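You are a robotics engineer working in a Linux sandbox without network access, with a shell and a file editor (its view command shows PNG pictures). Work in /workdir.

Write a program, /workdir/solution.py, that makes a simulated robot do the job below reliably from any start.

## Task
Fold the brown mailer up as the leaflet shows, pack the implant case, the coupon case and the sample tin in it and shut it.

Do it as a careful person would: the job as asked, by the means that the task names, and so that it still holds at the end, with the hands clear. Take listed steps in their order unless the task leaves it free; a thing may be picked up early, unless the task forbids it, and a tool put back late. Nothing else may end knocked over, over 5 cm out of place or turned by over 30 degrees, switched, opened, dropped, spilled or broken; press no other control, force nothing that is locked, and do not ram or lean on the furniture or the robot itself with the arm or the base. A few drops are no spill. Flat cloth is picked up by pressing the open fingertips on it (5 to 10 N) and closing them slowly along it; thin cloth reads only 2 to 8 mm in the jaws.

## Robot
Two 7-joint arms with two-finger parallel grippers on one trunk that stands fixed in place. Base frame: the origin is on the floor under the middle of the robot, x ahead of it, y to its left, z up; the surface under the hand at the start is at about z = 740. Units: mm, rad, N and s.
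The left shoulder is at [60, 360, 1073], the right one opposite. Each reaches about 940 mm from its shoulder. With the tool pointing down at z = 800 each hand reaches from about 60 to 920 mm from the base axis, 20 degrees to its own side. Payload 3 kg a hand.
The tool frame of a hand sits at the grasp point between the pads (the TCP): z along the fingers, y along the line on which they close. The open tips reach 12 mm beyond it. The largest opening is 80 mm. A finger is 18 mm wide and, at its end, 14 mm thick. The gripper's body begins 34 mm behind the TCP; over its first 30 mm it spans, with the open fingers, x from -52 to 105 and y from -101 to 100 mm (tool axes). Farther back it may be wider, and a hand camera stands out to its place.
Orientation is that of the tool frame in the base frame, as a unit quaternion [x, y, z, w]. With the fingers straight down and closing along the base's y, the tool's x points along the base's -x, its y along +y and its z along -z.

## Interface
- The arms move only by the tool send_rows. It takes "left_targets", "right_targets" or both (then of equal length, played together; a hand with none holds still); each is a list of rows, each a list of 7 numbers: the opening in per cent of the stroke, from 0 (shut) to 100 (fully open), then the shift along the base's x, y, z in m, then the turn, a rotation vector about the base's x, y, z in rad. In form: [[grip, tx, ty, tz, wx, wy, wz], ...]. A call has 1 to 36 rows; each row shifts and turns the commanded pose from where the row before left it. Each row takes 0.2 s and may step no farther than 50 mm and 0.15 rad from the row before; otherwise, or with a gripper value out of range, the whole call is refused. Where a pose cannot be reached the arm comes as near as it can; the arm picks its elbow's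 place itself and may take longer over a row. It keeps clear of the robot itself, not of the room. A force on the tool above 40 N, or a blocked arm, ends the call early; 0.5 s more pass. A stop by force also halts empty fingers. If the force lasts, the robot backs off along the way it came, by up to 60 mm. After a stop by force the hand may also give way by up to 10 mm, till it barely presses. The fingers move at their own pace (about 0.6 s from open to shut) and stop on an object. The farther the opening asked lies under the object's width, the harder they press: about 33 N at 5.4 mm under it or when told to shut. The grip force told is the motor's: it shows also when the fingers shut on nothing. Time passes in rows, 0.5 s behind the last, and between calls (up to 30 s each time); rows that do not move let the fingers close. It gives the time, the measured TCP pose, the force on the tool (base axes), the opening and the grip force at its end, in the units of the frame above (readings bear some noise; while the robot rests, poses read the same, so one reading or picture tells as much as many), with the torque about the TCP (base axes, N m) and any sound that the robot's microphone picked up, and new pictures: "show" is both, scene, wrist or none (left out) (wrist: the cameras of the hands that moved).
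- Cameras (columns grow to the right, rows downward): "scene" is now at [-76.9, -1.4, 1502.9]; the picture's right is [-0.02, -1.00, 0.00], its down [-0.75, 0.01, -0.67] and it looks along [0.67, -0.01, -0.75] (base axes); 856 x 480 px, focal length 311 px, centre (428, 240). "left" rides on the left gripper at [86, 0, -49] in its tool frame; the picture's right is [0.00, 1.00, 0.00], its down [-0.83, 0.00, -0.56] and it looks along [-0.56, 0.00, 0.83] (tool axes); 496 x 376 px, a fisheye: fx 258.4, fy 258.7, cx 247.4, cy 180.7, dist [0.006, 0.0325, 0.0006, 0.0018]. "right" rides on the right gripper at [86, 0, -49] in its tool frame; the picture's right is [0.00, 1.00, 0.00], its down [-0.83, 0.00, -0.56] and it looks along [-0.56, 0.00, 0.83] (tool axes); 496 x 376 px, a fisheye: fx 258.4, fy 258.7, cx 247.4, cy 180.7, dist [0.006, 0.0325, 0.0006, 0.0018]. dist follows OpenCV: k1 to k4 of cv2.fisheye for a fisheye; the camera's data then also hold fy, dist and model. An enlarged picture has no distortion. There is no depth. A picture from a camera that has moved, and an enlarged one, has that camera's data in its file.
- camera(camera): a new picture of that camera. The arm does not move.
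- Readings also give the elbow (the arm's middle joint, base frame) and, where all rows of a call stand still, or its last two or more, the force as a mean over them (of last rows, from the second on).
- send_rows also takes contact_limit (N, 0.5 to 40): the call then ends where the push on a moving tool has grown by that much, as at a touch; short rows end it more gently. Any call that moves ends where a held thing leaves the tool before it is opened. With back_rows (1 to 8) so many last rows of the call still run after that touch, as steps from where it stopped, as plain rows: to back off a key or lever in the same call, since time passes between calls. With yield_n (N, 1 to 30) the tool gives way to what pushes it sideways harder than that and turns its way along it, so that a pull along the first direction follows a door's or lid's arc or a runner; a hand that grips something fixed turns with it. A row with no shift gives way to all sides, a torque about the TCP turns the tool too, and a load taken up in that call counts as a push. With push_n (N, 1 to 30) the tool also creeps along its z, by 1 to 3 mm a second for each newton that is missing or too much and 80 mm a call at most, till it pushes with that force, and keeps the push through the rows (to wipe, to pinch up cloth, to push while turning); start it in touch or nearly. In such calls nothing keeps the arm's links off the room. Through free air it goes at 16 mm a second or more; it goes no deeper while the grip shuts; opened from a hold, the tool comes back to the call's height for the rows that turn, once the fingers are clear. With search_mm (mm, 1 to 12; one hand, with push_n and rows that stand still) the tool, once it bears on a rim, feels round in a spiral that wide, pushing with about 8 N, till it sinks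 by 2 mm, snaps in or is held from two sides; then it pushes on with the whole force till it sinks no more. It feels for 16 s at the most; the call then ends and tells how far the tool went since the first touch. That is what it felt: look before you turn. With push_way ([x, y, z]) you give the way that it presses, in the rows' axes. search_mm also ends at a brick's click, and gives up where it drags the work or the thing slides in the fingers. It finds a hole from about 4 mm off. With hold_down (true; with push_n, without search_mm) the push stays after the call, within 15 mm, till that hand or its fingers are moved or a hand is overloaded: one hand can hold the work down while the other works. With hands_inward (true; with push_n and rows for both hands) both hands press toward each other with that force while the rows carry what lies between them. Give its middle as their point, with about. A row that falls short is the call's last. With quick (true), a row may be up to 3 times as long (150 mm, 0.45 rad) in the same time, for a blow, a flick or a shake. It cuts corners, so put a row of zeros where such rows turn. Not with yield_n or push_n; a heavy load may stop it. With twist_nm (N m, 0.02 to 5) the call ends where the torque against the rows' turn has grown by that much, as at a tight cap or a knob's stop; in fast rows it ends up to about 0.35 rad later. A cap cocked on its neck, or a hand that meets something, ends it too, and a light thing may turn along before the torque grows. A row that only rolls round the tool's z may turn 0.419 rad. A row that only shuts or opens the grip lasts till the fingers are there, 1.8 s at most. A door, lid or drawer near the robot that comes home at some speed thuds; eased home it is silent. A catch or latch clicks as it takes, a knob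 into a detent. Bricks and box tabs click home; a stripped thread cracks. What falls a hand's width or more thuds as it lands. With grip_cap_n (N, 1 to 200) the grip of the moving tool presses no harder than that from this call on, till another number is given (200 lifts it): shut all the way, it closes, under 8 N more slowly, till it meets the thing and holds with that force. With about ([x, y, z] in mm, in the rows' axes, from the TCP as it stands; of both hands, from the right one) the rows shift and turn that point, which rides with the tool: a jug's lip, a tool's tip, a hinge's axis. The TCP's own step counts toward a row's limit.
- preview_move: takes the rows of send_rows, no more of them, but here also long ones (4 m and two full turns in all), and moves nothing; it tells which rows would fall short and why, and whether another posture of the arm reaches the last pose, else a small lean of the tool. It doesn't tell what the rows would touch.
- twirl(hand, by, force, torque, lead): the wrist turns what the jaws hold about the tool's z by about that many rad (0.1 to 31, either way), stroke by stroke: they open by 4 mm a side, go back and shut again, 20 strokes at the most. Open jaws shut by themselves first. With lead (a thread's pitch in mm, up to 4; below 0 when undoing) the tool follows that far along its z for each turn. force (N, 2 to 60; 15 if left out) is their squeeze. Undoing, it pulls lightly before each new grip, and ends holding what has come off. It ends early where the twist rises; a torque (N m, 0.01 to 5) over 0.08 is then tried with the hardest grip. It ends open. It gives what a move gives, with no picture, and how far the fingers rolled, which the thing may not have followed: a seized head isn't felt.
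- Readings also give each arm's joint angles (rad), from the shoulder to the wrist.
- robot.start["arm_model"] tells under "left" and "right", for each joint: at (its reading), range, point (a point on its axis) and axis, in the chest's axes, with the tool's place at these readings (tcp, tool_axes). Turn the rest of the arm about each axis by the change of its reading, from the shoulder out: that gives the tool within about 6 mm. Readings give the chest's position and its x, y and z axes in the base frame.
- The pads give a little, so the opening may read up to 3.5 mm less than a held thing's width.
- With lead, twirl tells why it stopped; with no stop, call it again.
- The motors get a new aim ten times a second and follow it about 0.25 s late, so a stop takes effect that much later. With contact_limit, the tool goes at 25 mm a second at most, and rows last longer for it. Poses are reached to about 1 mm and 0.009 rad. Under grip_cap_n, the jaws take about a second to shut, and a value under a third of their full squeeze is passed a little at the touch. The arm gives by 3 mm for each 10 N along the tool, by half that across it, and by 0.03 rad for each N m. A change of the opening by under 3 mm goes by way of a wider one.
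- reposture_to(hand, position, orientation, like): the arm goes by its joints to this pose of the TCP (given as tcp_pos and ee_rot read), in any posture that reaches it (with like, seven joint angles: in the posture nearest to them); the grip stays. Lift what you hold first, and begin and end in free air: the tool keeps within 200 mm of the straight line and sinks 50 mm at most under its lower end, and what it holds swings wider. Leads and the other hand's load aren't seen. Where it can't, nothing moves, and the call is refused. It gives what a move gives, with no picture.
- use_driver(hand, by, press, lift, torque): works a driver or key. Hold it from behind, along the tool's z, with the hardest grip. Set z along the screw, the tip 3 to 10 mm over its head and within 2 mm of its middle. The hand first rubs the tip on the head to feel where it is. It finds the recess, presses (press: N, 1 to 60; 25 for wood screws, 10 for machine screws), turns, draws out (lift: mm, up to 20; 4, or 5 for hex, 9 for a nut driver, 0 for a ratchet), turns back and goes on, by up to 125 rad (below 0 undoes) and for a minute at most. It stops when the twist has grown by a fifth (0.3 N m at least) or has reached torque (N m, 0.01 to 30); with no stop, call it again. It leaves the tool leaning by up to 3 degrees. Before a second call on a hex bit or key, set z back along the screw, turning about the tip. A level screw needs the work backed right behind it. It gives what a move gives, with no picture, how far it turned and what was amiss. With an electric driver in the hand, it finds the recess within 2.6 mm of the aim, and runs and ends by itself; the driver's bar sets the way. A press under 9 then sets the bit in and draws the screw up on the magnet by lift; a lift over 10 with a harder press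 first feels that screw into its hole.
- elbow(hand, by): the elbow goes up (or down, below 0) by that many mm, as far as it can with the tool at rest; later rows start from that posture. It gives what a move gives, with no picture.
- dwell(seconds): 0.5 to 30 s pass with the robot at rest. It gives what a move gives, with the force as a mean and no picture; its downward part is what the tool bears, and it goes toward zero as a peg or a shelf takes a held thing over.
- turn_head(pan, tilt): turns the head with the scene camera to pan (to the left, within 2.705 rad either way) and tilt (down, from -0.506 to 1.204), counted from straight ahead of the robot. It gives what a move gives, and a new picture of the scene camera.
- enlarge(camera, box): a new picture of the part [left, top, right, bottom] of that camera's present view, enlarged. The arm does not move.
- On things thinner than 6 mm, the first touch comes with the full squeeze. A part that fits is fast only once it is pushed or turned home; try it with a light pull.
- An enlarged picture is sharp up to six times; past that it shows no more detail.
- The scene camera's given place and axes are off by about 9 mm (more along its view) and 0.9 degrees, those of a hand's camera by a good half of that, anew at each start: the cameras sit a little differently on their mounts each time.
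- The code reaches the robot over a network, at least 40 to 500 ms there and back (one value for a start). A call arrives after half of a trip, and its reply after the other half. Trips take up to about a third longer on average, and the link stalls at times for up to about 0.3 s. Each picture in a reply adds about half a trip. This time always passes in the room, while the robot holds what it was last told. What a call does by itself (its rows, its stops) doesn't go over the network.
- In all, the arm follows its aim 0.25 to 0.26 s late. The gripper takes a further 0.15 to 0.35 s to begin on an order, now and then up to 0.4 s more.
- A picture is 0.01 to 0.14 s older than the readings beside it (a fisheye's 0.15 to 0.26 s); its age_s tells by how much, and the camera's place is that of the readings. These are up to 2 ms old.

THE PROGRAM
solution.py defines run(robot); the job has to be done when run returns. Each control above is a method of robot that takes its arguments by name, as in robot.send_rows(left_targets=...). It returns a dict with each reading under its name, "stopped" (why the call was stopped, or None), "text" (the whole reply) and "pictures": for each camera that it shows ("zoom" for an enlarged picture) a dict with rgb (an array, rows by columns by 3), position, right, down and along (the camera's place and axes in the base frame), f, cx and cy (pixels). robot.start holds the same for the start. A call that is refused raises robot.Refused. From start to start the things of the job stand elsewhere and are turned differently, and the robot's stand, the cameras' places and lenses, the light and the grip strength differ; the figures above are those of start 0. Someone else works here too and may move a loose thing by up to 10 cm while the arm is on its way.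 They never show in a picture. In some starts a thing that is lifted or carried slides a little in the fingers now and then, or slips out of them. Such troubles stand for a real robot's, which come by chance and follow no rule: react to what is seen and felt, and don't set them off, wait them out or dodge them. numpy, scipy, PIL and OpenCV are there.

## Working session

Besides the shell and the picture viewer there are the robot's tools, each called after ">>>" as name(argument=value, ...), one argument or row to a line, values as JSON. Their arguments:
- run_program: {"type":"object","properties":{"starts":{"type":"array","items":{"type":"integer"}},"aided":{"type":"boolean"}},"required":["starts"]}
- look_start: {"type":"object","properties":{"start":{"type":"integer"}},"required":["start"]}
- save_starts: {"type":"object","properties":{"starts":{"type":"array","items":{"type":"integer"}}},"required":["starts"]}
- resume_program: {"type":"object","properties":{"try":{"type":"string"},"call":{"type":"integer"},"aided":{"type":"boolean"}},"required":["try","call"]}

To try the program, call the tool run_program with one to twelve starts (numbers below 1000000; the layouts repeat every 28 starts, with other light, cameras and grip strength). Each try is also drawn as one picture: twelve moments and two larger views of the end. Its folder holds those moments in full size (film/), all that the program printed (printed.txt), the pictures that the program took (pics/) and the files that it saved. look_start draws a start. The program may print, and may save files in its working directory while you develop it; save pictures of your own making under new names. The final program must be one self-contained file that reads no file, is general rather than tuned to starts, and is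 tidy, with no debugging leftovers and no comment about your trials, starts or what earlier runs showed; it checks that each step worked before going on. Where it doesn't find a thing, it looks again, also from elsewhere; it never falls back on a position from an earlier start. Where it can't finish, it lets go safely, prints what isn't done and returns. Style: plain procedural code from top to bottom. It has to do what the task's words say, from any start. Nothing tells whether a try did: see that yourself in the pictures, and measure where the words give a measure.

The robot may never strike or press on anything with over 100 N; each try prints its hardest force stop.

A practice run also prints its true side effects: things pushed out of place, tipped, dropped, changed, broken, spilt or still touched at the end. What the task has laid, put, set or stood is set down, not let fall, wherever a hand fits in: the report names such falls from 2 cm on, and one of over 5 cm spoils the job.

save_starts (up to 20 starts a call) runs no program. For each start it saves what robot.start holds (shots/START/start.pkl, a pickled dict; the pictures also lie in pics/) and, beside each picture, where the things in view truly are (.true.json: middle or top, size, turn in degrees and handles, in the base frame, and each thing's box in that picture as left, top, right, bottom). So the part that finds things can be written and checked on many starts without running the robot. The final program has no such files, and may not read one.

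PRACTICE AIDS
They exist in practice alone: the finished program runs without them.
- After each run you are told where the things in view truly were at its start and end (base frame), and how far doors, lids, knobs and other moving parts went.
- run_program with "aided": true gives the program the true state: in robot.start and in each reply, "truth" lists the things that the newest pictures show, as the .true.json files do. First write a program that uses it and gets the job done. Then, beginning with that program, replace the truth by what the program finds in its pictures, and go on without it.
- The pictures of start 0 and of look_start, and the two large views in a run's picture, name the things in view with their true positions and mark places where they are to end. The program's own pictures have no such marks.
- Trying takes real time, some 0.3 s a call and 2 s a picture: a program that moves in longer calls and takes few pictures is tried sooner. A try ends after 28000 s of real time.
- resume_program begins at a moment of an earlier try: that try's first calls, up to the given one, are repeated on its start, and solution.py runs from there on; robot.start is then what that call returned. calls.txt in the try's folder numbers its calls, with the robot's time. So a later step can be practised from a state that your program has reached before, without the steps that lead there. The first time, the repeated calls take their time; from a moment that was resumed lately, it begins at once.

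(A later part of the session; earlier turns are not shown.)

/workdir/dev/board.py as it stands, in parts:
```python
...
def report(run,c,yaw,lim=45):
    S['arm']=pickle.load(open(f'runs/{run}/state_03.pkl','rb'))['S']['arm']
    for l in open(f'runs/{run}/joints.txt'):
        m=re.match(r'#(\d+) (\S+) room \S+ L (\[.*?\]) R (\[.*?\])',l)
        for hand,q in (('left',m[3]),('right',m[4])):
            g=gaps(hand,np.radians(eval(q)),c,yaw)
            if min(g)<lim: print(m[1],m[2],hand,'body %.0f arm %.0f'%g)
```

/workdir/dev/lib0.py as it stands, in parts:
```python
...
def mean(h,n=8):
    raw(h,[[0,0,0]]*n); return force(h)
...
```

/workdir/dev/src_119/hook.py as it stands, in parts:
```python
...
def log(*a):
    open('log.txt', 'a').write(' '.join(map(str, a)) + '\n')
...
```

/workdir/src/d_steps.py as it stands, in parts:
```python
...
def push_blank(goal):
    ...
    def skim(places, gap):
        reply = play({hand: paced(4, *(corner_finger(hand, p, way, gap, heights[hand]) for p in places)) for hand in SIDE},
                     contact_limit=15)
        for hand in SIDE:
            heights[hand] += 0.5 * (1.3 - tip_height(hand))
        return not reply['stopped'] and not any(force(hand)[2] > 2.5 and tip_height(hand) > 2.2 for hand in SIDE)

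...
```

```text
truly, at the start (base frame, mm): brown mailer middle [530.0, 46.0, 741.0], turned -53.0 degrees; implant case middle [506.0, 400.0, 749.0], turned 93.0 degrees; brown mailer inside top [533.0, 48.0, 743.0], turned -53.0 degrees; coupon case middle [411.0, -161.0, 748.0], turned 174.0 degrees; sample tin middle [543.0, -197.0, 749.0], turned 167.0 degrees; brown mailer left lid wing middle [602.0, 234.0, 741.0], turned to 0.0 degrees (shut 90.0, open 0.0); brown mailer right inner wall middle [651.0, -117.0, 741.0], turned to -0.0 degrees (shut 90.0, open 0.0); brown mailer left back ear middle [531.0, 187.0, 741.0], turned to 0.0 degrees (shut 90.0, open 0.0); brown mailer right wall top middle [629.0, -87.0, 741.0], turned to -0.0 degrees (shut 90.0, open 0.0); brown mailer right front ear middle [529.0, -95.0, 741.0], turned to -0.0 degrees (shut 90.0, open 0.0); brown mailer right outer wall middle [606.0, -57.0, 741.0], turned to -0.0 degrees (shut 90.0, open 0.0); brown mailer lid middle [667.0, 148.0, 741.0], turned to -0.0 degrees (shut 90.0, open 0.0); brown mailer left wall top middle [431.0, 179.0, 741.0], turned to -0.0 degrees (shut 90.0, open 0.0); brown mailer tuck flap middle [732.0, 196.0, 741.0], turned to -0.0 degrees (shut 90.0, open 0.0); brown mailer left outer wall middle [454.0, 149.0, 741.0], turned to -0.0 degrees (shut 90.0, open 0.0); brown mailer left inner wall middle [409.0, 209.0, 741.0], turned to -0.0 degrees (shut 90.0, open 0.0)
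truly, at the end (base frame, mm): brown mailer middle [502.0, 2.0, 741.0], turned -92.0 degrees; brown mailer left wall top middle [505.0, 93.0, 810.0], turned to 93.4 degrees (shut 90.0, open 0.0); brown mailer right wall top middle [498.0, -88.0, 810.0], turned to 94.0 degrees (shut 90.0, open 0.0); brown mailer left front ear middle [477.0, 94.0, 774.0], turned to 89.5 degrees (shut 90.0, open 0.0); brown mailer left outer wall middle [505.0, 96.0, 776.0], turned to 89.6 degrees (shut 90.0, open 0.0); brown mailer right outer wall middle [498.0, -91.0, 776.0], turned to 89.6 degrees (shut 90.0, open 0.0); brown mailer right front ear middle [470.0, -86.0, 774.0], turned to 89.5 degrees (shut 90.0, open 0.0); brown mailer left lid wing middle [508.0, 85.0, 786.0], turned to 89.1 degrees (shut 90.0, open 0.0); brown mailer left inner wall middle [505.0, 89.0, 776.0], turned to 86.0 degrees (shut 90.0, open 0.0); brown mailer right inner wall middle [498.0, -84.0, 776.0], turned to 85.4 degrees (shut 90.0, open 0.0); brown mailer right lid wing middle [502.0, -74.0, 786.0], turned to 103.2 degrees (shut 90.0, open 0.0); brown mailer lid middle [505.0, 2.0, 811.0], turned to 90.5 degrees (shut 90.0, open 0.0)
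truly, parts that move: brown mailer left lid wing turns from 90 (shut) to 0 (open) degrees: 0 at the start, -1.3 to 106.9 on the way, 89.1 at the end; brown mailer right inner wall turns from 90 (shut) to 0 (open) degrees: -0 at the start, -0 to 114.9 on the way, 85.4 at the end; brown mailer left back ear turns from 90 (shut) to 0 (open) degrees: 0 at the start, -3.8 to 141.7 on the way, 89.4 at the end; brown mailer right wall top turns from 90 (shut) to 0 (open) degrees: -0 at the start, -0.4 to 98.8 on the way, 94 at the end; brown mailer right front ear turns from 90 (shut) to 0 (open) degrees: -0 at the start, -28.8 to 172 on the way, 89.5 at the end; brown mailer right outer wall turns from 90 (shut) to 0 (open) degrees: -0 at the start, -1.7 to 90.3 on the way, 89.6 at the end; brown mailer lid turns from 90 (shut) to 0 (open) degrees: -0 at the start, -102.8 to 90.5 on the way, 90.5 at the end; brown mailer left wall top turns from 90 (shut) to 0 (open) degrees: -0 at the start, -0.5 to 99.2 on the way, 93.4 at the end
Trying to slide the blank to the table's edge: a move was stopped (stopped in row 10 (right hand): the held thing left the tool; the commanded pose is now the measured one).
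The mailer is folded, packed and shut.

start 19: the program ran to its end; ended at 925 s after 459 calls; force stops 0; side effects: none; picture: runs/121_start19/film.png
truly, at the start (base frame, mm): brown mailer middle [432.0, -60.0, 741.0], turned -104.0 degrees; implant case middle [488.0, 225.0, 749.0], turned 139.0 degrees; brown mailer inside top [436.0, -61.0, 743.0], turned -104.0 degrees; coupon case middle [538.0, -331.0, 748.0], turned 25.0 degrees; sample tin middle [472.0, -451.0, 749.0], turned 72.0 degrees; brown mailer left back ear middle [541.0, 29.0, 741.0], turned to 0.0 degrees (shut 90.0, open 0.0); brown mailer left wall top middle [471.0, 101.0, 741.0], turned to -0.0 degrees (shut 90.0, open 0.0); brown mailer left outer wall middle [462.0, 64.0, 741.0], turned to -0.0 degrees (shut 90.0, open 0.0); brown mailer left lid wing middle [622.0, 4.0, 741.0], turned to 0.0 degrees (shut 90.0, open 0.0); brown mailer left inner wall middle [480.0, 137.0, 741.0], turned to -0.0 degrees (shut 90.0, open 0.0); brown mailer back wall middle [516.0, -81.0, 741.0], turned to -0.0 degrees (shut 90.0, open 0.0); brown mailer left front ear middle [377.0, 69.0, 741.0], turned to -0.0 degrees (shut 90.0, open 0.0); brown mailer lid middle [598.0, -101.0, 741.0], turned to -0.0 degrees (shut 90.0, open 0.0); brown mailer right lid wing middle [571.0, -205.0, 741.0], turned to 0.0 degrees (shut 90.0, open 0.0); brown mailer right back ear middle [487.0, -190.0, 741.0], turned to 0.0 degrees (shut 90.0, open 0.0); brown mailer right inner wall middle [384.0, -257.0, 741.0], turned to -0.0 degrees (shut 90.0, open 0.0)
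truly, at the end (base frame, mm): brown mailer middle [466.0, 10.0, 741.0], turned -92.0 degrees; brown mailer left wall top middle [470.0, 100.0, 810.0], turned to 93.6 degrees (shut 90.0, open 0.0); brown mailer right wall top middle [462.0, -80.0, 810.0], turned to 94.8 degrees (shut 90.0, open 0.0); brown mailer left outer wall middle [470.0, 103.0, 776.0], turned to 89.6 degrees (shut 90.0, open 0.0); brown mailer left front ear middle [440.0, 101.0, 775.0], turned to 89.5 degrees (shut 90.0, open 0.0); brown mailer left lid wing middle [470.0, 92.0, 786.0], turned to 89.1 degrees (shut 90.0, open 0.0); brown mailer left inner wall middle [469.0, 96.0, 776.0], turned to 85.7 degrees (shut 90.0, open 0.0); brown mailer right outer wall middle [462.0, -84.0, 776.0], turned to 89.6 degrees (shut 90.0, open 0.0); brown mailer right front ear middle [433.0, -79.0, 775.0], turned to 89.5 degrees (shut 90.0, open 0.0); brown mailer right inner wall middle [462.0, -77.0, 776.0], turned to 84.6 degrees (shut 90.0, open 0.0); brown mailer right lid wing middle [463.0, -67.0, 786.0], turned to 103.2 degrees (shut 90.0, open 0.0); brown mailer lid middle [466.0, 10.0, 811.0], turned to 88.3 degrees (shut 90.0, open 0.0); brown mailer tuck flap middle [417.0, 12.0, 781.0], turned to 91.3 degrees (shut 90.0, open 0.0); brown mailer front wall middle [414.0, 12.0, 776.0], turned to 89.3 degrees (shut 90.0, open 0.0)
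truly, parts that move: brown mailer left back ear turns from 90 (shut) to 0 (open) degrees: 0 at the start, -3.8 to 135.9 on the way, 89.5 at the end; brown mailer left wall top turns from 90 (shut) to 0 (open) degrees: -0 at the start, -0.5 to 98.2 on the way, 93.6 at the end; brown mailer left outer wall turns from 90 (shut) to 0 (open) degrees: -0 at the start, -0 to 90.4 on the way, 89.6 at the end; brown mailer left lid wing turns from 90 (shut) to 0 (open) degrees: 0 at the start, -1 to 103.1 on the way, 89.1 at the end; brown mailer left inner wall turns from 90 (shut) to 0 (open) degrees: -0 at the start, -0 to 108.7 on the way, 85.7 at the end; brown mailer back wall turns from 90 (shut) to 0 (open) degrees: -0 at the start, -1.7 to 139 on the way, 91 at the end; brown mailer left front ear turns from 90 (shut) to 0 (open) degrees: -0 at the start, -34.2 to 172 on the way, 89.5 at the end; brown mailer lid turns from 90 (shut) to 0 (open) degrees: -0 at the start, -102.7 to 88.3 on the way, 88.3 at the end
The mailer is folded, packed and shut.

start 23: the program ran to its end; ended at 958 s after 447 calls; force stops 0; side effects: none; picture: runs/121_start23/film.png
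truly, at the start (base frame, mm): brown mailer middle [450.0, -86.0, 741.0], turned -129.0 degrees; implant case middle [366.0, 201.0, 749.0], turned 114.0 degrees; brown mailer inside top [453.0, -89.0, 743.0], turned -129.0 degrees; coupon case middle [576.0, -379.0, 748.0], turned -90.0 degrees; sample tin middle [458.0, -378.0, 749.0], turned -175.0 degrees; brown mailer left front ear middle [456.0, 54.0, 741.0], turned to -0.0 degrees (shut 90.0, open 0.0); brown mailer left outer wall middle [531.0, 13.0, 741.0], turned to -0.0 degrees (shut 90.0, open 0.0); brown mailer left wall top middle [555.0, 42.0, 741.0], turned to -0.0 degrees (shut 90.0, open 0.0); brown mailer left inner wall middle [579.0, 71.0, 741.0], turned to -0.0 degrees (shut 90.0, open 0.0); brown mailer front wall middle [384.0, -32.0, 741.0], turned to 0.0 degrees (shut 90.0, open 0.0); brown mailer left back ear middle [587.0, -53.0, 741.0], turned to 0.0 degrees (shut 90.0, open 0.0); brown mailer right lid wing middle [514.0, -277.0, 741.0], turned to 0.0 degrees (shut 90.0, open 0.0); brown mailer back wall middle [517.0, -141.0, 741.0], turned to -0.0 degrees (shut 90.0, open 0.0); brown mailer right back ear middle [445.0, -227.0, 741.0], turned to 0.0 degrees (shut 90.0, open 0.0); brown mailer left lid wing middle [650.0, -111.0, 741.0], turned to 0.0 degrees (shut 90.0, open 0.0); brown mailer right front ear middle [314.0, -120.0, 741.0], turned to -0.0 degrees (shut 90.0, open 0.0)
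truly, at the end (base frame, mm): brown mailer middle [482.0, 4.0, 741.0], turned -93.0 degrees; brown mailer left wall top middle [487.0, 94.0, 810.0], turned to 93.2 degrees (shut 90.0, open 0.0); brown mailer right wall top middle [476.0, -86.0, 810.0], turned to 94.6 degrees (shut 90.0, open 0.0); brown mailer left front ear middle [458.0, 95.0, 775.0], turned to 89.5 degrees (shut 90.0, open 0.0); brown mailer left outer wall middle [487.0, 97.0, 776.0], turned to 89.6 degrees (shut 90.0, open 0.0); brown mailer left lid wing middle [487.0, 86.0, 786.0], turned to 89.1 degrees (shut 90.0, open 0.0); brown mailer right outer wall middle [476.0, -90.0, 776.0], turned to 89.6 degrees (shut 90.0, open 0.0); brown mailer left inner wall middle [487.0, 90.0, 777.0], turned to 86.2 degrees (shut 90.0, open 0.0); brown mailer right front ear middle [447.0, -85.0, 775.0], turned to 89.5 degrees (shut 90.0, open 0.0); brown mailer right inner wall middle [476.0, -83.0, 776.0], turned to 84.8 degrees (shut 90.0, open 0.0); brown mailer right lid wing middle [478.0, -73.0, 786.0], turned to 103.2 degrees (shut 90.0, open 0.0); brown mailer lid middle [482.0, 4.0, 811.0], turned to 88.5 degrees (shut 90.0, open 0.0)
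truly, parts that move: brown mailer left front ear turns from 90 (shut) to 0 (open) degrees: -0 at the start, -30.8 to 172 on the way, 89.5 at the end; brown mailer left outer wall turns from 90 (shut) to 0 (open) degrees: -0 at the start, -1.9 to 90.4 on the way, 89.6 at the end; brown mailer left wall top turns from 90 (shut) to 0 (open) degrees: -0 at the start, -0.5 to 98.2 on the way, 93.2 at the end; brown mailer left inner wall turns from 90 (shut) to 0 (open) degrees: -0 at the start, -0 to 112.8 on the way, 86.2 at the end; brown mailer front wall turns from 90 (shut) to 0 (open) degrees: 0 at the start, -4.5 to 149.9 on the way, 89.4 at the end; brown mailer left back ear turns from 90 (shut) to 0 (open) degrees: 0 at the start, -3.8 to 141.1 on the way, 89.5 at the end; brown mailer right lid wing turns from 90 (shut) to 0 (open) degrees: 0 at the start, -0.2 to 172 on the way, 103.2 at the end; brown mailer back wall turns from 90 (shut) to 0 (open) degrees: -0 at the start, -1.5 to 138.7 on the way, 90.9 at the end
The mailer is folded, packed and shut.

start 16: the program ran to its end; ended at 927 s after 418 calls; force stops 0; side effects: none; picture: runs/121_start16/film.png
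truly, at the start (base frame, mm): brown mailer middle [534.0, -100.0, 741.0], turned 34.0 degrees; implant case middle [395.0, 359.0, 749.0], turned 67.0 degrees; brown mailer inside top [532.0, -97.0, 743.0], turned 34.0 degrees; coupon case middle [483.0, -375.0, 748.0], turned 116.0 degrees; sample tin middle [569.0, -398.0, 749.0], turned -66.0 degrees; brown mailer left front ear middle [488.0, -233.0, 741.0], turned to -0.0 degrees (shut 90.0, open 0.0); brown mailer left wall top middle [397.0, -193.0, 741.0], turned to -0.0 degrees (shut 90.0, open 0.0); brown mailer left inner wall middle [366.0, -214.0, 741.0], turned to -0.0 degrees (shut 90.0, open 0.0); brown mailer left outer wall middle [428.0, -172.0, 741.0], turned to -0.0 degrees (shut 90.0, open 0.0); brown mailer front wall middle [582.0, -171.0, 741.0], turned to 0.0 degrees (shut 90.0, open 0.0); brown mailer lid middle [438.0, 41.0, 741.0], turned to -0.0 degrees (shut 90.0, open 0.0); brown mailer tuck flap middle [393.0, 108.0, 741.0], turned to -0.0 degrees (shut 90.0, open 0.0); brown mailer left lid wing middle [350.0, -20.0, 741.0], turned to 0.0 degrees (shut 90.0, open 0.0); brown mailer back wall middle [486.0, -29.0, 741.0], turned to -0.0 degrees (shut 90.0, open 0.0); brown mailer right lid wing middle [527.0, 101.0, 741.0], turned to 0.0 degrees (shut 90.0, open 0.0); brown mailer left back ear middle [393.0, -93.0, 741.0], turned to 0.0 degrees (shut 90.0, open 0.0)
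truly, at the end (base frame, mm): brown mailer middle [488.0, 10.0, 741.0], turned -94.0 degrees; brown mailer left wall top middle [493.0, 100.0, 810.0], turned to 94.0 degrees (shut 90.0, open 0.0); brown mailer left front ear middle [465.0, 102.0, 774.0], turned to 89.5 degrees (shut 90.0, open 0.0); brown mailer right wall top middle [482.0, -80.0, 810.0], turned to 94.7 degrees (shut 90.0, open 0.0); brown mailer left outer wall middle [493.0, 103.0, 776.0], turned to 89.6 degrees (shut 90.0, open 0.0); brown mailer left lid wing middle [495.0, 92.0, 786.0], turned to 89.1 degrees (shut 90.0, open 0.0); brown mailer left inner wall middle [493.0, 96.0, 776.0], turned to 85.4 degrees (shut 90.0, open 0.0); brown mailer right outer wall middle [482.0, -83.0, 776.0], turned to 89.6 degrees (shut 90.0, open 0.0); brown mailer right front ear middle [454.0, -78.0, 774.0], turned to 89.5 degrees (shut 90.0, open 0.0); brown mailer right inner wall middle [482.0, -76.0, 776.0], turned to 84.7 degrees (shut 90.0, open 0.0); brown mailer right lid wing middle [486.0, -66.0, 787.0], turned to 103.2 degrees (shut 90.0, open 0.0); brown mailer lid middle [490.0, 10.0, 811.0], turned to 89.8 degrees (shut 90.0, open 0.0); brown mailer tuck flap middle [440.0, 13.0, 781.0], turned to 89.9 degrees (shut 90.0, open 0.0); brown mailer front wall middle [437.0, 13.0, 776.0], turned to 91.0 degrees (shut 90.0, open 0.0)
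truly, parts that move: brown mailer left front ear turns from 90 (shut) to 0 (open) degrees: -0 at the start, -32.3 to 172 on the way, 89.5 at the end; brown mailer left wall top turns from 90 (shut) to 0 (open) degrees: -0 at the start, -0.5 to 98.6 on the way, 94 at the end; brown mailer left inner wall turns from 90 (shut) to 0 (open) degrees: -0 at the start, -0 to 109.6 on the way, 85.4 at the end; brown mailer left outer wall turns from 90 (shut) to 0 (open) degrees: -0 at the start, -0.8 to 90.3 on the way, 89.6 at the end; brown mailer front wall turns from 90 (shut) to 0 (open) degrees: 0 at the start, -5 to 150.3 on the way, 91 at the end; brown mailer lid turns from 90 (shut) to 0 (open) degrees: -0 at the start, -102.1 to 89.8 on the way, 89.8 at the end; brown mailer tuck flap turns from 90 (shut) to 0 (open) degrees: -0 at the start, -0 to 114.5 on the way, 89.9 at the end; brown mailer left lid wing turns from 90 (shut) to 0 (open) degrees: 0 at the start, -1.7 to 104.5 on the way, 89.1 at the end
The mailer is folded, packed and shut.
```

```bash
cd /workdir; for s in 18 21 20 22 1 4 9 10 17 19 23 16; do echo "### $s"; grep -n -i "passed its limit\|TROUBLE\|== step\|out of reach\|blocked" runs/121_start$s/log.txt | cut -c1-260 | grep -B1 -i "limit\|TROUBLE\|reach\|blocked" | grep -v '^--'; done;  python3 - <<'E'
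exec(open('dev/board.py').read())
for r,c,y in (('121_start21',(804,25),-91),('121_start18',(827,106),-73),('121_start10',(791,-201),-102),('121_start20',(821,30),-89)):
    print(r); report(r,c,y,40)
E
```

```text
### 18
### 21
364:== step 15 lock the right wall call 291 real 560
380:#307 t=633 latch_side_wall:1455  |l [-85.8  -0.   76.3] F[1.2 0.1 2.7] w48.3 |r [80.8  1.1 33.9] F[-0.2 -0.4 -0.4] w29.3 > ['stopped in row 5 (left hand): the force on the tool passed its limit at 40 N (the readings are from after the stop); the commanded 
### 20
### 22
### 1
### 4
19:== step 2 slide the blank to the table's edge call 14 real 28
107:#78 t=160 <genexpr>:1139  |l [-148.1   69.9    1.8] F[ 0.6  0.4 -0.2] w0.1 |r [149.3 -70.    0.3] F[-0.1  0.2  0.4] w0.0 > ['stopped in row 3 (right hand): the force on the tool passed its limit at 40 N (the readings are from after the stop); the commanded
129:#96 t=194 <genexpr>:1139  |l [-152.1   73.3    0.8] F[-0.3  0.6  0.4] w0.1 |r [151.7 -72.6   0.4] F[-0.4 -0.3  0. ] w0.0 > ['stopped in row 3 (right hand): the force on the tool passed its limit at 40 N (the readings are from after the stop); the commanded
### 9
### 10
### 17
19:== step 2 slide the blank to the table's edge call 14 real 25
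41:  !! TROUBLE a move was stopped (stopped in row 10 (right hand): the held thing left the tool; the commanded pose is now the measured one)
### 19
### 23
### 16
121_start21
413 pinch_lid left body 20 arm 29
414 pinch_lid left body 20 arm 29
121_start18
351 pinch_lid left body 42 arm 4
352 pinch_lid left body 42 arm 4
121_start10
121_start20
425 pinch_lid left body 38 arm 33
426 pinch_lid left body 38 arm 33
```

```bash
cd /workdir && W=170 ./lg 121_start4 2 3 | grep -v item | grep -A70 "^#6[0-9] " | head -70; grep "^#7[4-9] \|^#9[3-7] " runs/121_start4/joints.txt
```

```text
#60 push_blank:1146 |l [-137.1 61.6 1.2] F[0.7 0.5 0.4] w0.1 |r [151.2 -92. 0. ] F[0.5 -1.3 0.7] w0 > ["stopped in row 9 (left hand): the force on the tool changed by as 
#61 push_blank:1154 |l [-148.2 70.2 12.9] F[-0.1 -0.5 0.7] w0.1 |r [154.8 -64.4 10.9] F[-0.1 0. -0.1] w0
#62 push_blank:1157 |l [-147.9 71.4 32.5] F[-0.3 0.3 0. ] w0.1 |r [155. -64.4 10.8] F[0.4 0.2 0.6] w0
#63 push_blank:1157 |l [-147.6 71.2 32.4] F[0.6 -0.5 0.2] w0.1 |r [157.9 -46.4 29.2] F[0.2 -0. 0.4] w0
 share 0.85/432 at 377 11 -75 err u-0.9 v-0.9 yaw0.2 
#74 push_blank:1138 |l [-156.3 72.9 8.1] F[-0.1 0.5 -0.5] w0.1 |r [154.7 -75.2 10.2] F[0.2 0.3 0.2] w0
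#75 <genexpr>:1139 |l [-155.4 73.2 1. ] F[0.1 0.2 -1. ] w0.1 |r [154.9 -75.1 1.9] F[0.6 0.3 0.3] w0
#76 <genexpr>:1139 |l [-155.1 74.4 0.7] F[0.3 0.7 -0.3] w0.1 |r [155.1 -75. 2. ] F[-0.5 0.5 0.1] w0
#77 <genexpr>:1139 |l [-155.2 74.6 2. ] F[-0.3 -0.1 1.2] w0.1 |r [154.9 -74. 1.8] F[0.1 0.4 0.4] w0
#78 <genexpr>:1139 |l [-148.1 69.9 1.8] F[0.6 0.4 -0.2] w0.1 |r [149.3 -70. 0.3] F[-0.1 0.2 0.4] w0 > ['stopped in row 3 (right hand): the force on the tool passed its li
#79 push_blank:1154 |l [-150.4 71. 13. ] F[-0.9 -0.3 -0.4] w0.1 |r [150.7 -73.9 12.5] F[-0.8 0.1 0.4] w0
#80 push_blank:1157 |l [-150.1 72.5 33.6] F[-0.5 0.1 0.6] w0.1 |r [150.5 -74. 12.5] F[0.1 -0.4 -0.3] w0
#81 push_blank:1157 |l [-150. 72.7 33.3] F[0.1 0.3 -0.4] w0.1 |r [153.2 -64.1 31.9] F[-0.5 0.2 -0.9] w0
 share 0.85/437 at 381 12 -74 err u-1.2 v-0.7 yaw-0 
#92 push_blank:1138 |l [-156.9 72.9 8.7] F[0.7 0.2 -0.1] w0.1 |r [154.3 -73.8 10.4] F[-0.5 0.4 0. ] w0
#93 <genexpr>:1139 |l [-154.3 73.5 1.6] F[0.2 1.1 1.3] w0.1 |r [154.3 -74.7 2.1] F[0.5 0.3 -0.3] w0
#94 <genexpr>:1139 |l [-154.4 74.5 2. ] F[-0.5 0.7 -0.1] w0.1 |r [154.5 -74.7 2.2] F[0.7 -0.7 -0.1] w0
#95 <genexpr>:1139 |l [-154.4 74.5 1. ] F[0.2 0. 0.7] w0.1 |r [153.6 -74.5 1.2] F[-0.1 -0.3 -0.4] w0
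#96 <genexpr>:1139 |l [-152.1 73.3 0.8] F[-0.3 0.6 0.4] w0.1 |r [151.7 -72.6 0.4] F[-0.4 -0.3 0. ] w0 > ['stopped in row 3 (right hand): the force on the tool passed its 
#97 push_blank:1154 |l [-153.2 75.1 13.2] F[-1. 0.3 0.4] w0.1 |r [153.1 -74.8 11.7] F[0.7 -0. 0.3] w0
#98 push_blank:1157 |l [-153.3 74.9 33.8] F[0.3 0. 0.2] w0.1 |r [153.3 -74.7 11.6] F[-0.1 -0.2 -0.8] w0
#99 push_blank:1157 |l [-153.5 75. 33.6] F[0.5 -0. -0.8] w0.1 |r [154.9 -69.4 31.6] F[-0.2 -0.2 -0.7] w0
 share 0.85/437 at 381 12 -74 err u-1.3 v-0.6 yaw-0 
#110 push_blank:1138 |l [-152.2 76.1 10.1] F[0.3 -0.1 -0.4] w0.1 |r [154.7 -73.5 9.5] F[-0.3 -0. -0.5] w0
#111 <genexpr>:1139 |l [-152.9 75. 1.8] F[-0.6 -0.4 0.1] w0.1 |r [154.3 -73.8 1.4] F[-0.5 0.1 -0.2] w0
#112 <genexpr>:1139 |l [-152.6 75.2 1.8] F[0.4 0.9 0.6] w0.1 |r [154.3 -73.9 1.7] F[0.4 0.1 -0.6] w0
#113 <genexpr>:1139 |l [-153.8 75.4 0.9] F[-1.4 -0. -0.1] w0.1 |r [154.1 -75. 1.7] F[0. -0.3 -0.9] w0
#114 <genexpr>:1139 |l [-147.6 68.2 1.9] F[-0.8 -0.6 0.6] w0.1 |r [147.7 -68.8 1.5] F[-0.3 0.3 -0.4] w0
#115 <genexpr>:1139 |l [-147.4 67. 0.6] F[0.5 -0.1 0. ] w0.1 |r [148.9 -69. 1.7] F[-0.1 -0.1 0.7] w0
#116 push_blank:1146 |l [-134.4 57.4 2.4] F[-0.1 -0.2 -0.8] w0.1 |r [140.5 -119.2 0.9] F[0.5 -0.8 0.1] w0
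#117 push_blank:1146 |l [-135.7 61.6 0.6] F[-0.6 0.2 -0.2] w0.1 |r [150.1 -95.2 0.7] F[0.2 0.7 0.2] w0 > ["stopped in row 10 (left hand): the force on the tool changed by
#118 push_blank:1154 |l [-144.5 68.3 12.5] F[-0.3 -1.3 0.4] w0.1 |r [153.4 -71.8 12.7] F[0.8 0.3 0.4] w0
#119 push_blank:1157 |l [-144.7 68.5 32.7] F[-0.2 0.4 0.1] w0.1 |r [153.5 -71.6 12.6] F[0.1 1.5 0.7] w0
#120 push_blank:1157 |l [-144.8 68.7 32.9] F[0.1 1.3 1.5] w0.1 |r [161. 17.9 33. ] F[-1. 0.7 -0.5] w0
 share 0.85/424 at 340 -9 -85 err u-1 v-0.4 yaw0.3 
#131 push_blank:1138 |l [-153.5 74. 9.5] F[0.4 -0.6 0.5] w0.1 |r [154.9 -76.7 7.4] F[1.4 -0. -0.7] w0
#132 <genexpr>:1139 |l [-153.8 74.2 0.5] F[0.8 0.4 0. ] w0.1 |r [154.5 -75.5 1. ] F[-0.1 -0.5 -0.6] w0
#133 <genexpr>:1139 |l [-153.4 75. 1.8] F[0.2 -0.5 -0.2] w0.1 |r [154.5 -75.5 1. ] F[-0.7 0.2 -0.2] w0
#134 <genexpr>:1139 |l [-153.7 74.9 0.8] F[0.6 -0.3 -0.2] w0.1 |r [154.7 -74.6 2. ] F[0.3 0.8 -0.6] w0
#135 <genexpr>:1139 |l [-148. 69.2 3.2] F[-0.4 0.2 -0.1] w0.1 |r [147.6 -68.9 1.5] F[0.1 0.2 0.4] w0
#136 <genexpr>:1139 |l [-148.4 69.3 1.2] F[-0.1 0.9 0.6] w0.1 |r [147.6 -68.8 1.6] F[0.4 -0.3 -0.3] w0
#137 push_blank:1146 |l [-142.4 64.8 1.1] F[0.3 -0.4 -0.9] w0.1 |r [141.6 -96.2 1.5] F[0.5 -0.6 0.3] w0
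 share 0.85/220 at 330 -10 -89 err u-0.1 v-0.2 yaw-0.2 
#139 push_blank:1146 |l [-145.3 62.4 1. ] F[-0.8 1.5 0.2] w0.1 |r [145.3 -85.1 1.8] F[1.3 -1.3 0.2] w0
 share 0.84/219 at 324 -11 -90 err u-0.6 v0.5 yaw-0.2 
#141 push_blank:1154 |l [-149.9 68.2 12.8] F[0.1 0.1 0. ] w0.1 |r [147.7 -79.3 13. ] F[-0.6 1.2 0.5] w0
#142 push_blank:1157 |l [-149.7 67.3 32.7] F[-0.5 0.3 -0.1] w0.1 |r [147.8 -79.3 12.9] F[0.1 0.5 -0.5] w0
#143 push_blank:1157 |l [-149.7 67.7 32.6] F[0.6 -0.1 0.3] w0.1 |r [146. 10.2 32.4] F[-0.2 0.4 -0.7] w0
 share 0.85/421 at 324 -11 -90 err u-0.7 v-0.3 yaw-0.2 
== step 3 start the back crease call 150 real 221
#74 push_blank room 136 L [62, 24, -24, 151, 52, 12, -87] R [139, -39, -123, 153, -85, 32, -11]
#75 <genexpr> room 133 L [61, 25, -22, 150, 54, 12, -88] R [141, -40, -125, 153, -87, 32, -9]
#76 <genexpr> room 133 L [61, 25, -22, 149, 54, 12, -88] R [141, -40, -125, 153, -87, 32, -9]
#77 <genexpr> room 132 L [61, 25, -23, 150, 54, 12, -88] R [142, -39, -125, 152, -87, 31, -10]
#78 <genexpr> room 120 L [62, 25, -23, 149, 53, 12, -87] R [143, -40, -125, 151, -87, 32, -9]
#79 push_blank room 128 L [64, 23, -25, 151, 50, 13, -84] R [140, -38, -123, 153, -84, 32, -11]
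#93 <genexpr> room 134 L [60, 25, -22, 150, 52, 11, -86] R [141, -40, -125, 152, -86, 32, -12]
#94 <genexpr> room 134 L [60, 25, -22, 150, 52, 11, -86] R [141, -40, -125, 152, -86, 32, -12]
#95 <genexpr> room 133 L [60, 25, -21, 150, 52, 11, -86] R [141, -41, -125, 151, -86, 32, -12]
#96 <genexpr> room 129 L [60, 25, -21, 150, 52, 11, -85] R [142, -41, -125, 151, -86, 32, -12]
#97 push_blank room 136 L [62, 23, -25, 151, 48, 12, -83] R [139, -39, -123, 153, -84, 32, -14]
```

```bash
cd /workdir && python3 - <<'E'
import re,glob,numpy as np
Z=[];stops=[];n=0;ride=[]
for f in glob.glob('runs/1[12][0-9]_start*/log.txt'):
    if int(f.split('/')[1][:3])<116: continue
    for l in open(f):
        m=re.match(r'#(\d+) t=\d+ (<genexpr>|push_blank):(\d+)\s+\|l \[(.*?)\] F\[(.*?)\].*\|r \[(.*?)\] F\[(.*?)\](.*)',l)
        if not m: continue
        L,FL,R,FR=[np.array(m[i].split(),float) for i in (4,5,6,7)]
        if max(L[2],R[2])>5.5: continue
        n+=1
        if 'stopped' in m[8]:
            h='left' if '(left hand)' in m[8] else 'right'
            P,F=(L,FL) if h=='left' else (R,FR)
            stops.append((f[5:16],m[1],m[2][:4],h,P[2],F.round().tolist(),'40' if 'limit' in m[8] else ''))
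        else:
            Z+= [L[2],R[2]]
            for P,F in ((L,FL),(R,FR)):
                if F[2]>2.5: ride.append((f[5:16],m[1],P[2],F.round().tolist()))
print(n,len(stops),np.mean(Z),np.std(Z),np.percentile(Z,[1,5,25,50,75,95,99]))
for s in stops: print(s)
print(ride)
E
```

```text
631 32 1.4055926544240402 0.58554693780552 [0.2 0.5 1.  1.4 1.8 2.4 3. ]
('119_start48', '76', 'push', 'left', np.float64(0.9), [0.0, -0.0, -0.0], '')
('119_start48', '96', 'push', 'left', np.float64(0.6), [0.0, -0.0, 0.0], '')
('119_start48', '116', 'push', 'left', np.float64(1.6), [1.0, -0.0, 0.0], '')
('121_start19', '60', 'push', 'right', np.float64(1.2), [1.0, 1.0, -0.0], '')
('119_start22', '85', 'push', 'left', np.float64(1.0), [-2.0, -2.0, 0.0], '')
('119_start22', '107', 'push', 'left', np.float64(0.2), [-0.0, -1.0, -0.0], '40')
('116_start12', '60', 'push', 'right', np.float64(0.3), [-0.0, 0.0, 0.0], '40')
('116_start12', '77', '<gen', 'right', np.float64(0.3), [-0.0, -0.0, 0.0], '40')
('119_start20', '107', 'push', 'left', np.float64(1.0), [-1.0, -2.0, -0.0], '')
('119_start20', '127', 'push', 'left', np.float64(1.4), [-1.0, 1.0, 0.0], '')
('119_start20', '148', 'push', 'left', np.float64(0.6), [-0.0, -0.0, -0.0], '')
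('116_start88', '60', 'push', 'left', np.float64(1.2), [-0.0, -0.0, 1.0], '')
('116_start11', '60', 'push', 'left', np.float64(2.1), [-0.0, 0.0, 0.0], '')
('121_start23', '60', 'push', 'right', np.float64(0.8), [1.0, 0.0, -0.0], '')
('118_start88', '60', 'push', 'left', np.float64(1.7), [-0.0, 0.0, 0.0], '')
('118_start11', '76', 'push', 'right', np.float64(1.2), [-0.0, -0.0, 0.0], '')
('119_start49', '61', 'push', 'left', np.float64(0.9), [-0.0, -1.0, 1.0], '')
('119_start14', '27', 'push', 'right', np.float64(1.0), [1.0, 0.0, 0.0], '')
('121_start22', '80', 'push', 'left', np.float64(1.1), [-1.0, -0.0, 0.0], '')
('119_start50', '114', 'push', 'left', np.float64(1.1), [-1.0, -0.0, -0.0], '')
('116_start11', '61', 'push', 'right', np.float64(1.3), [0.0, 0.0, 0.0], '')
('121_start20', '77', 'push', 'left', np.float64(1.0), [0.0, -0.0, 0.0], '')
('121_start4/', '60', 'push', 'left', np.float64(1.2), [1.0, 0.0, 0.0], '')
('121_start4/', '78', '<gen', 'right', np.float64(0.3), [-0.0, 0.0, 0.0], '40')
('121_start4/', '96', '<gen', 'right', np.float64(0.4), [-0.0, -0.0, 0.0], '40')
('121_start4/', '117', 'push', 'left', np.float64(0.6), [-1.0, 0.0, -0.0], '')
('121_start21', '61', 'push', 'left', np.float64(0.5), [-1.0, -0.0, 0.0], '')
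('116_start11', '78', 'push', 'left', np.float64(0.8), [0.0, -0.0, -0.0], '')
('116_start11', '97', 'push', 'left', np.float64(1.5), [-0.0, -0.0, 0.0], '')
('121_start1/', '76', 'push', 'left', np.float64(0.5), [-2.0, 0.0, 1.0], '')
('121_start1/', '96', 'push', 'left', np.float64(1.3), [-0.0, 0.0, -1.0], '')
('121_start1/', '117', 'push', 'left', np.float64(1.8), [-1.0, 1.0, 1.0], '')
[('119_start43', '61', np.float64(2.9), [-1.0, -2.0, 3.0]), ('116_start12', '60', np.float64(3.0), [-5.0, 0.0, 7.0]), ('118_start44', '26', np.float64(2.8), [1.0, -2.0, 7.0]), ('118_start43', '59', np.float64(2.9), [-0.0, -2.0, 5.0]), ('118_start43', '107', np.float64(0.2), [-1.0, -1.0, 4.0]), ('119_start15', '59', np.float64(2.8), [-0.0, -0.0, 3.0]), ('118_start15', '59', np.float64(2.7), [1.0, -1.0, 4.0])]
```

```bash
cd /workdir && sed -i 's/heights\[hand\] += 0.5 \* (1.3 - tip_height(hand))/heights[hand] += 0.4 * (1.45 - tip_height(hand))/' src/d_steps.py && cat src/b_vision.py && ./mk final && python3 -m pyflakes solution.py; wc solution.py; awk 'length>125' solution.py | wc -l; python3 - <<'E'
import ast,re
src=open('solution.py').read(); t=ast.parse(src)
names=[n.name for n in t.body if isinstance(n,(ast.FunctionDef,ast.ClassDef))]+[x.id for n in t.body if isinstance(n,ast.Assign) for x in n.targets if isinstance(x,ast.Name)]
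print([n for n in names if len(re.findall(r'\b'+n+r'\b',src))<2])
print([n for n in set(names) if names.count(n)>1])
print(sorted(set(re.findall(r"S\['([a-z ]+)'\]",src))))
E
```

```text
# ---------------------------------------------------------------- the cameras

def take(camera, reply):
    picture = dict(reply['pictures'][camera], camera='scene' if camera == 'zoom' else camera)
    return dict(picture, hidden=hidden(picture))


def mounted(picture, fix=None):
    """The camera's true place and axes; fix is its mount's shift (mm) and turn (mrad) in its own axes."""
    fix = S['mount'][picture['camera']] if fix is None else fix
    axes = np.array([picture['right'], picture['down'], picture['along']]).T
    return picture['position'] + axes @ fix[:3], axes @ Rot.from_rotvec(fix[3:] / 1000).as_matrix()


def project(picture, points, fix=None):
    origin, axes = mounted(picture, fix)
    x, y, z = np.moveaxis((points - origin) @ axes, -1, 0)
    scale = 1 / np.maximum(z, 1)
    if picture.get('model') == 'fisheye':
        radius = np.hypot(x, y) + 1e-9
        angle = np.minimum(np.arctan2(radius, z), 1.5)
        scale = angle * np.polyval([*picture['dist'][::-1], 1], angle ** 2) / radius
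    return np.stack([picture['cx'] + picture['f'] * x * scale,
                     picture['cy'] + picture.get('fy', picture['f']) * y * scale], -1)


def sample(image, pixels):
    return cv2.remap(image, pixels.astype(np.float32), None, cv2.INTER_LINEAR)


def close_up(points, margin):
    """An enlarged picture of the scene camera that takes in these points."""
    scene = S['scene']
    size = vec(*scene['rgb'].shape[1::-1])
    pixels = project(scene, np.array(points))
    span = np.ptp(pixels, axis=0) + 2 * margin * scene['f'] / 900
    span = size * min(0.99, max(span / size))
    corner = np.clip((pixels.min(0) + pixels.max(0) - span) / 2, 0, size - span)
    return take('zoom', call('enlarge', camera='scene', box=[int(n) for n in (*corner, *(corner + span))]))


def hand_view(hand, path=()):
    return take(hand, move(hand, list(path) + [(list(path) or [here(hand)])[-1]], show='wrist'))


def tints(picture):
    """How much redder and how much greener than blue each pixel is, against the table's grey."""
    colour = np.log(cv2.GaussianBlur(picture['rgb'].astype(np.float32), (0, 0), 0.7) + 4)
    red, green = colour[..., 0] - colour[..., 2], colour[..., 1] - colour[..., 2]
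    pale = colour[..., 1] > np.median(colour[..., 1]) - 0.2
    counts, edges = np.histogram(red[pale], 38, (-0.4, 0.36))
    grey = pale & (np.abs(red - edges[np.convolve(counts, [1, 2, 1], 'same').argmax()] - 0.01) < 0.05)
    return red - np.median(red[grey]), green - np.median(green[grey])


def brownness(picture):
    """Above 0 where the picture shows card."""
    red, green = tints(picture)
    return np.minimum(red - 0.27, 3 * green - 0.6 * red)


def fill_hull(image, pixels):
    hull = cv2.convexHull(np.round(np.clip(pixels, -9000, 9000) * 8).astype(np.int32))
    cv2.fillConvexPoly(image, hull, 1, shift=3)


def block(xs, ys, zs):
    return np.array([(x, y, z) for x in xs for y in ys for z in zs], float)


def hidden(picture):
    """The pixels that the robot's arms and hands may cover."""
    mask = np.zeros(picture['rgb'].shape[:2], np.uint8)
    ball = block(*[(-1, 0, 1)] * 3)
    ball /= np.maximum(1, np.linalg.norm(ball, axis=1))[:, None]
    for hand in SIDE:
        position, rotation = measured(hand)
        jaw = width(hand) / 2
        parts = [block((-12, 12), (s * (jaw - 3), s * (jaw + 22)), (15,)) for s in (-1, 1)]
        parts = [np.vstack([part, part * (1.2, 1, 0) + (0, np.sign(part[-1, 1]) * 4, -36)]) for part in parts]
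        if picture['camera'] != hand:
            parts += [block((-27, 34), (-106, 106), (-110, -31)), block((-58, 0), (-32, 32), (-112, -50)),
                      block((20, 116), (-28, 28), (-112, -26))]
        parts = [position + rotation.apply(part) for part in parts]
        if picture['camera'] == 'scene':
            (elbow, wrist, thickness), *links = arm_links(hand, vec(*reading(hand, 'joint angles')))[1:]
            for a, b, radius in [(elbow + 0.3 * (wrist - elbow), wrist, thickness), *links]:
                parts.append(np.vstack([a + (radius + 10) * ball, b + (radius + 10) * ball]))
        for part in parts:
            fill_hull(mask, project(picture, part))
    return mask > 0


def ground(centre, half, height, pitch=1.0):
    """A level grid of points; rows run along x and columns along y."""
    xs, ys = (np.arange(c - h, c + h, pitch) for c, h in zip(centre, np.broadcast_to(half, 2)))
    return np.stack(np.broadcast_arrays(xs[:, None], ys, TABLE + height), -1)


# ---------------------------------------------------------------- measuring the mailer

def rim_points():
    """Points along each panel's outline, on both faces, and the next point of each."""
    points, following, start = {}, [], 0
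    for name, (_, _, _, outline) in PANELS.items():
        corners = np.array(outline, float)
        loop = np.vstack([np.linspace(a, b, int(np.linalg.norm(b - a) / 5) + 1, endpoint=False)
                          for a, b in zip(corners, np.roll(corners, -1, 0))])
        points[name] = np.vstack([np.c_[loop, np.full(len(loop), depth)] for depth in (0, 3)])
        for _ in range(2):
            following += list(start + np.roll(np.arange(len(loop)), -1))
            start += len(loop)
    return points, np.array(following)


RIMS, FOLLOWING = rim_points()
RIM_ENDS = np.cumsum([len(RIMS[name]) for name in PANELS])[:-1]


def card_points(box):
    """Points on the card's edges. A mailer that is tipped rests on its back crease and on what lies lowest behind it."""
    points = np.vstack([RIMS[name] @ rotation.T + shift for name, (rotation, shift) in frames(box).items()])
    if box.get('tipped'):
        points -= (0, 51.5, 0)
        _, v, z = points[points[:, 1] > 25].T
        points = points @ rodrigues((1, 0, 0), np.arctan2(z, v).min()) + (0, 51.5, 0)
    return points @ rodrigues((0, 0, 1), np.radians(box['yaw'])).T + (box['x'], box['y'], TABLE)


def card_pixels(picture, box):
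    """The keys 0 to 5 of box, where present, add to the camera's mount."""
    fix = S['mount'][picture['camera']] + [box.get(k, 0) for k in range(6)]
    return project(picture, card_points(box), fix)


def silhouette(pixels, shape, scale=1.0):
    mask = np.zeros((int(shape[0] * scale), int(shape[1] * scale)), np.uint8)
    for panel in np.split((pixels + 0.5) * scale - 0.5, RIM_ENDS):
        fill_hull(mask, panel)
    return mask


def match_outline(picture, brown, covered, box, reach):
    """Pair points of the model's outline with the nearest border of the card across it."""
    pixels = card_pixels(picture, box)
    along = pixels[FOLLOWING] - pixels
    middle = pixels + along / 2
    normal = along[:, ::-1] * (1, -1) / (np.linalg.norm(along, axis=1)[:, None] + 1e-9)
    model = silhouette(pixels, brown.shape, 3)
    across = sample(model, 3 * (middle[:, None] + normal[:, None] * vec(-2.5, -0.8, 0.8, 2.5)[:, None]) + 1)
    outward = (across[:, 1] > 0) & ~across[:, 2:].any(1)
    inward = (across[:, 2] > 0) & ~across[:, :2].any(1)
    normal[inward] *= -1
    framed = np.all((middle > 6) & (middle < vec(*brown.shape[::-1]) - 7), axis=1)
    index = np.flatnonzero((outward | inward) & framed & (sample(covered, middle[:, None])[:, 0] == 0))
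    require(len(index) > 20, 'the mailer is hidden')
    offsets = np.arange(-reach, reach + 3.01, 0.5)
    rays = middle[index, None] + normal[index, None] * offsets[:, None]
    profile = sample(brown, rays)
    outside = np.lib.stride_tricks.sliding_window_view(profile[:, 1:] <= 0, 6, axis=1).all(2)
    border = (profile[:, :-6] > 0) & outside & (sample(covered, rays[:, :-6]) == 0)
    nearest = np.where(border, np.abs(offsets[:-6]), 999).argmin(1)
    rows = np.flatnonzero(border.any(1))
    inner, outer = profile[rows, nearest[rows]], profile[rows, nearest[rows] + 1]
    found = middle[index[rows]] + normal[index[rows]] * (offsets[nearest[rows]] + 0.5 * inner / (inner - outer))[:, None]
    return index[rows], found, normal[index[rows]], len(index)


def misfit(picture, box, matches):
    index, found, normal, _ = matches
    pixels = card_pixels(picture, box)
    return np.sum(((pixels[index] + pixels[FOLLOWING[index]]) / 2 - found) * normal, axis=1)


def fit_roughly(picture, brown, covered, box, spread):
    """Vary one value at a time until the model covers the card in the picture."""
    card, unseen = (cv2.resize(np.float32(m), None, fx=0.25, fy=0.25, interpolation=cv2.INTER_AREA)
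                    for m in (brown > 0, covered))
    best = dict(box)

    def cost(guess):
        wrong = np.abs(silhouette(card_pixels(picture, guess), brown.shape, 0.25) - card) * (1 - unseen)
        return wrong.sum() + 4 * sum(((guess[k] - box[k]) / spread[k]) ** 2 for k in spread)

    lowest = cost(best)
    for stride in (1.5, 0.8, 0.4, 0.2):
        for key in spread:
            for change in (stride * spread[key], -stride * spread[key]):
                while (trial := cost({**best, key: best[key] + change})) < lowest:
                    best[key], lowest = best[key] + change, trial
    return best


def fit_card(picture, box, spread):
    """Fit the values named in spread. Returns them, the share of the outline that fits, and the matches."""
    brown, covered = brownness(picture), picture['hidden'].astype(np.uint8)
    keys, sigma = list(spread), vec(*spread.values())
    start = vec(*(box[k] for k in keys))
    box = fit_roughly(picture, brown, covered, box, spread)
    for reach in (14, 10, 7, 5, 4, 3, 3):
        matches = match_outline(picture, brown, covered, box, reach)
        error = misfit(picture, box, matches)
        slopes = np.stack([(misfit(picture, {**box, k: box[k] + 0.1}, matches) - error) * 10 for k in keys], 1)
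        weight = 0.2 / (1 + (4 * error / reach) ** 2)
        drift = vec(*(box[k] for k in keys)) - start
        change = np.linalg.solve(slopes.T * weight @ slopes + np.diag(sigma ** -2),
                                 -slopes.T @ (weight * error) - drift / sigma ** 2)
        box.update(zip(keys, start + drift + change))
    return box, np.sum(np.abs(misfit(picture, box, matches)) < 1.5) / matches[3], matches


def look(expected=None):
    """Measure the mailer anew; expected gives a guess for the folds that have just been worked."""
    BOX.update(expected or {})
    folds = {k: 12 if k in (expected or {}) else 3 for k in FOLDS if BOX[k] or k in (expected or {})}
    for margin, doubt, stances in ((35, 1, (False,)), (130, 2.5, (False, True))):
        picture = close_up(card_points(BOX), margin)
        spread = {'x': 6 * doubt ** 2, 'y': 6 * doubt ** 2, 'yaw': 2.5 * doubt, **{k: s * doubt for k, s in folds.items()}}
        fits = [fit_card(picture, {**BOX, 'tipped': tipped}, spread) for tipped in stances]
        box, share, _ = max(fits, key=lambda fit: fit[1] - 0.1 * fit[0]['tipped'])
        if share > 0.6:
            BOX.update({key: box[key] for key in spread})
            return
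    raise Trouble('the mailer does not look as it should')


def find_blank(picture):
    """Find the flat blank anywhere on the table."""
    grid = ground((550, 0), (450, 600), 2, 4)
    card = (sample(brownness(picture), project(picture, grid)) > 0).astype(np.uint8)
    count, labels, stats, _ = cv2.connectedComponentsWithStats(card)
    require(count > 1 and stats[1:, 4].max() * 16 > 50000, 'no blank is to be seen')
    card = labels == 1 + stats[1:, 4].argmax()
    best = None
    for yaw in range(-270, 90, 4):
        box = {**dict.fromkeys(FOLDS, 0), 'x': 550, 'y': 0, 'yaw': yaw}
        model = silhouette((card_points(box) - grid[0, 0])[:, 1::-1] / 4, card.shape) > 0
        shift = np.argwhere(card).mean(0) - np.argwhere(model).mean(0)
        wrong = np.sum(np.roll(model, np.round(shift).astype(int), (0, 1)) != card)
        if best is None or wrong < best[0]:
            best = wrong, {**box, 'x': 550 + 4 * shift[0], 'y': 4 * shift[1]}
    box, share, _ = fit_card(picture, best[1], {'x': 10, 'y': 10, 'yaw': 3})
    require(share > 0.3, 'the blank is not clearly seen')
    BOX.update(box)


def calibrate():
    """Find how the cameras sit on their mounts from several views of the flat blank."""
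    loose = dict(enumerate((6, 6, 12, 10, 10, 10)))
    views = []

    def add(picture):
        _, share, matches = fit_card(picture, {**BOX, **dict.fromkeys(loose, 0)},
                                     {'x': 12, 'y': 12, 'yaw': 2, **loose})
        require(share > 0.6, 'a view of the blank is unclear')
        views.append((picture, matches))

    for hand, azimuths in (('left', (100, 240)), ('right', (-100,))):
        for azimuth in vec(*azimuths) - 15 * S['failures']:
            place = world(0, 40, 250) + 110 * vec(cos(azimuth), sin(azimuth), 0)
            place[0] = min(place[0], 600)
            travel(hand, pose(place, spin('z', azimuth - 180) * DOWN))
            add(hand_view(hand))
        rest(hand)
    add(close_up(card_points(BOX), 40))
    cameras = list(S['mount'])

    def errors(values):
        mounts = dict(zip(cameras, values[3:].reshape(3, 6)))
        out = [values[3:] / vec(4, 4, 8, 9, 9, 9, *[3, 3, 3.5, 6, 6, 6] * 2)]
        for picture, matches in views:
            change = mounts[picture['camera']] - S['mount'][picture['camera']]
            out.append(misfit(picture, {**dict(zip(('x', 'y', 'yaw'), values)), **dict(enumerate(change))}, matches))
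        return np.concatenate(out)

    fit = least_squares(errors, np.r_[BOX['x'], BOX['y'], BOX['yaw'], np.zeros(18)], loss='soft_l1')
    require(np.median(np.abs(fit.fun)) < 0.8, 'the views do not agree')
    S['mount'] = dict(zip(cameras, fit.x[3:].reshape(3, 6)))
    BOX.update(zip(('x', 'y', 'yaw'), fit.x))
    return [picture for picture, _ in views]


 1744 10197 78318 solution.py
14
[]
[]
['aim', 'arm', 'bad turns', 'carrying', 'clicks', 'edge', 'failures', 'holds', 'items', 'mount', 'opening', 'packed', 'picked turn', 'press', 'reply', 'robot', 'scene', 'survey', 'task']
python3.13: No module named pyflakes
```

```bash
cd /workdir && sed -i 's/play_mm/slack/g' src/c_items.py && ./mk final && python3 -c "import ast;ast.parse(open('solution.py').read())" && cp solution.py dev/final_122.py && grep -c "hook\|log(" solution.py; grep -n "log(" solution.py
```

```text
3
536:    colour = np.log(cv2.GaussianBlur(picture['rgb'].astype(np.float32), (0, 0), 0.7) + 4)
826:    light = np.log(picture['rgb'].astype(np.float32).mean(2) + 4)
1023:    light = np.log(cv2.GaussianBlur(picture['rgb'].astype(np.float32), (0, 0), 1.5) + 4)
```

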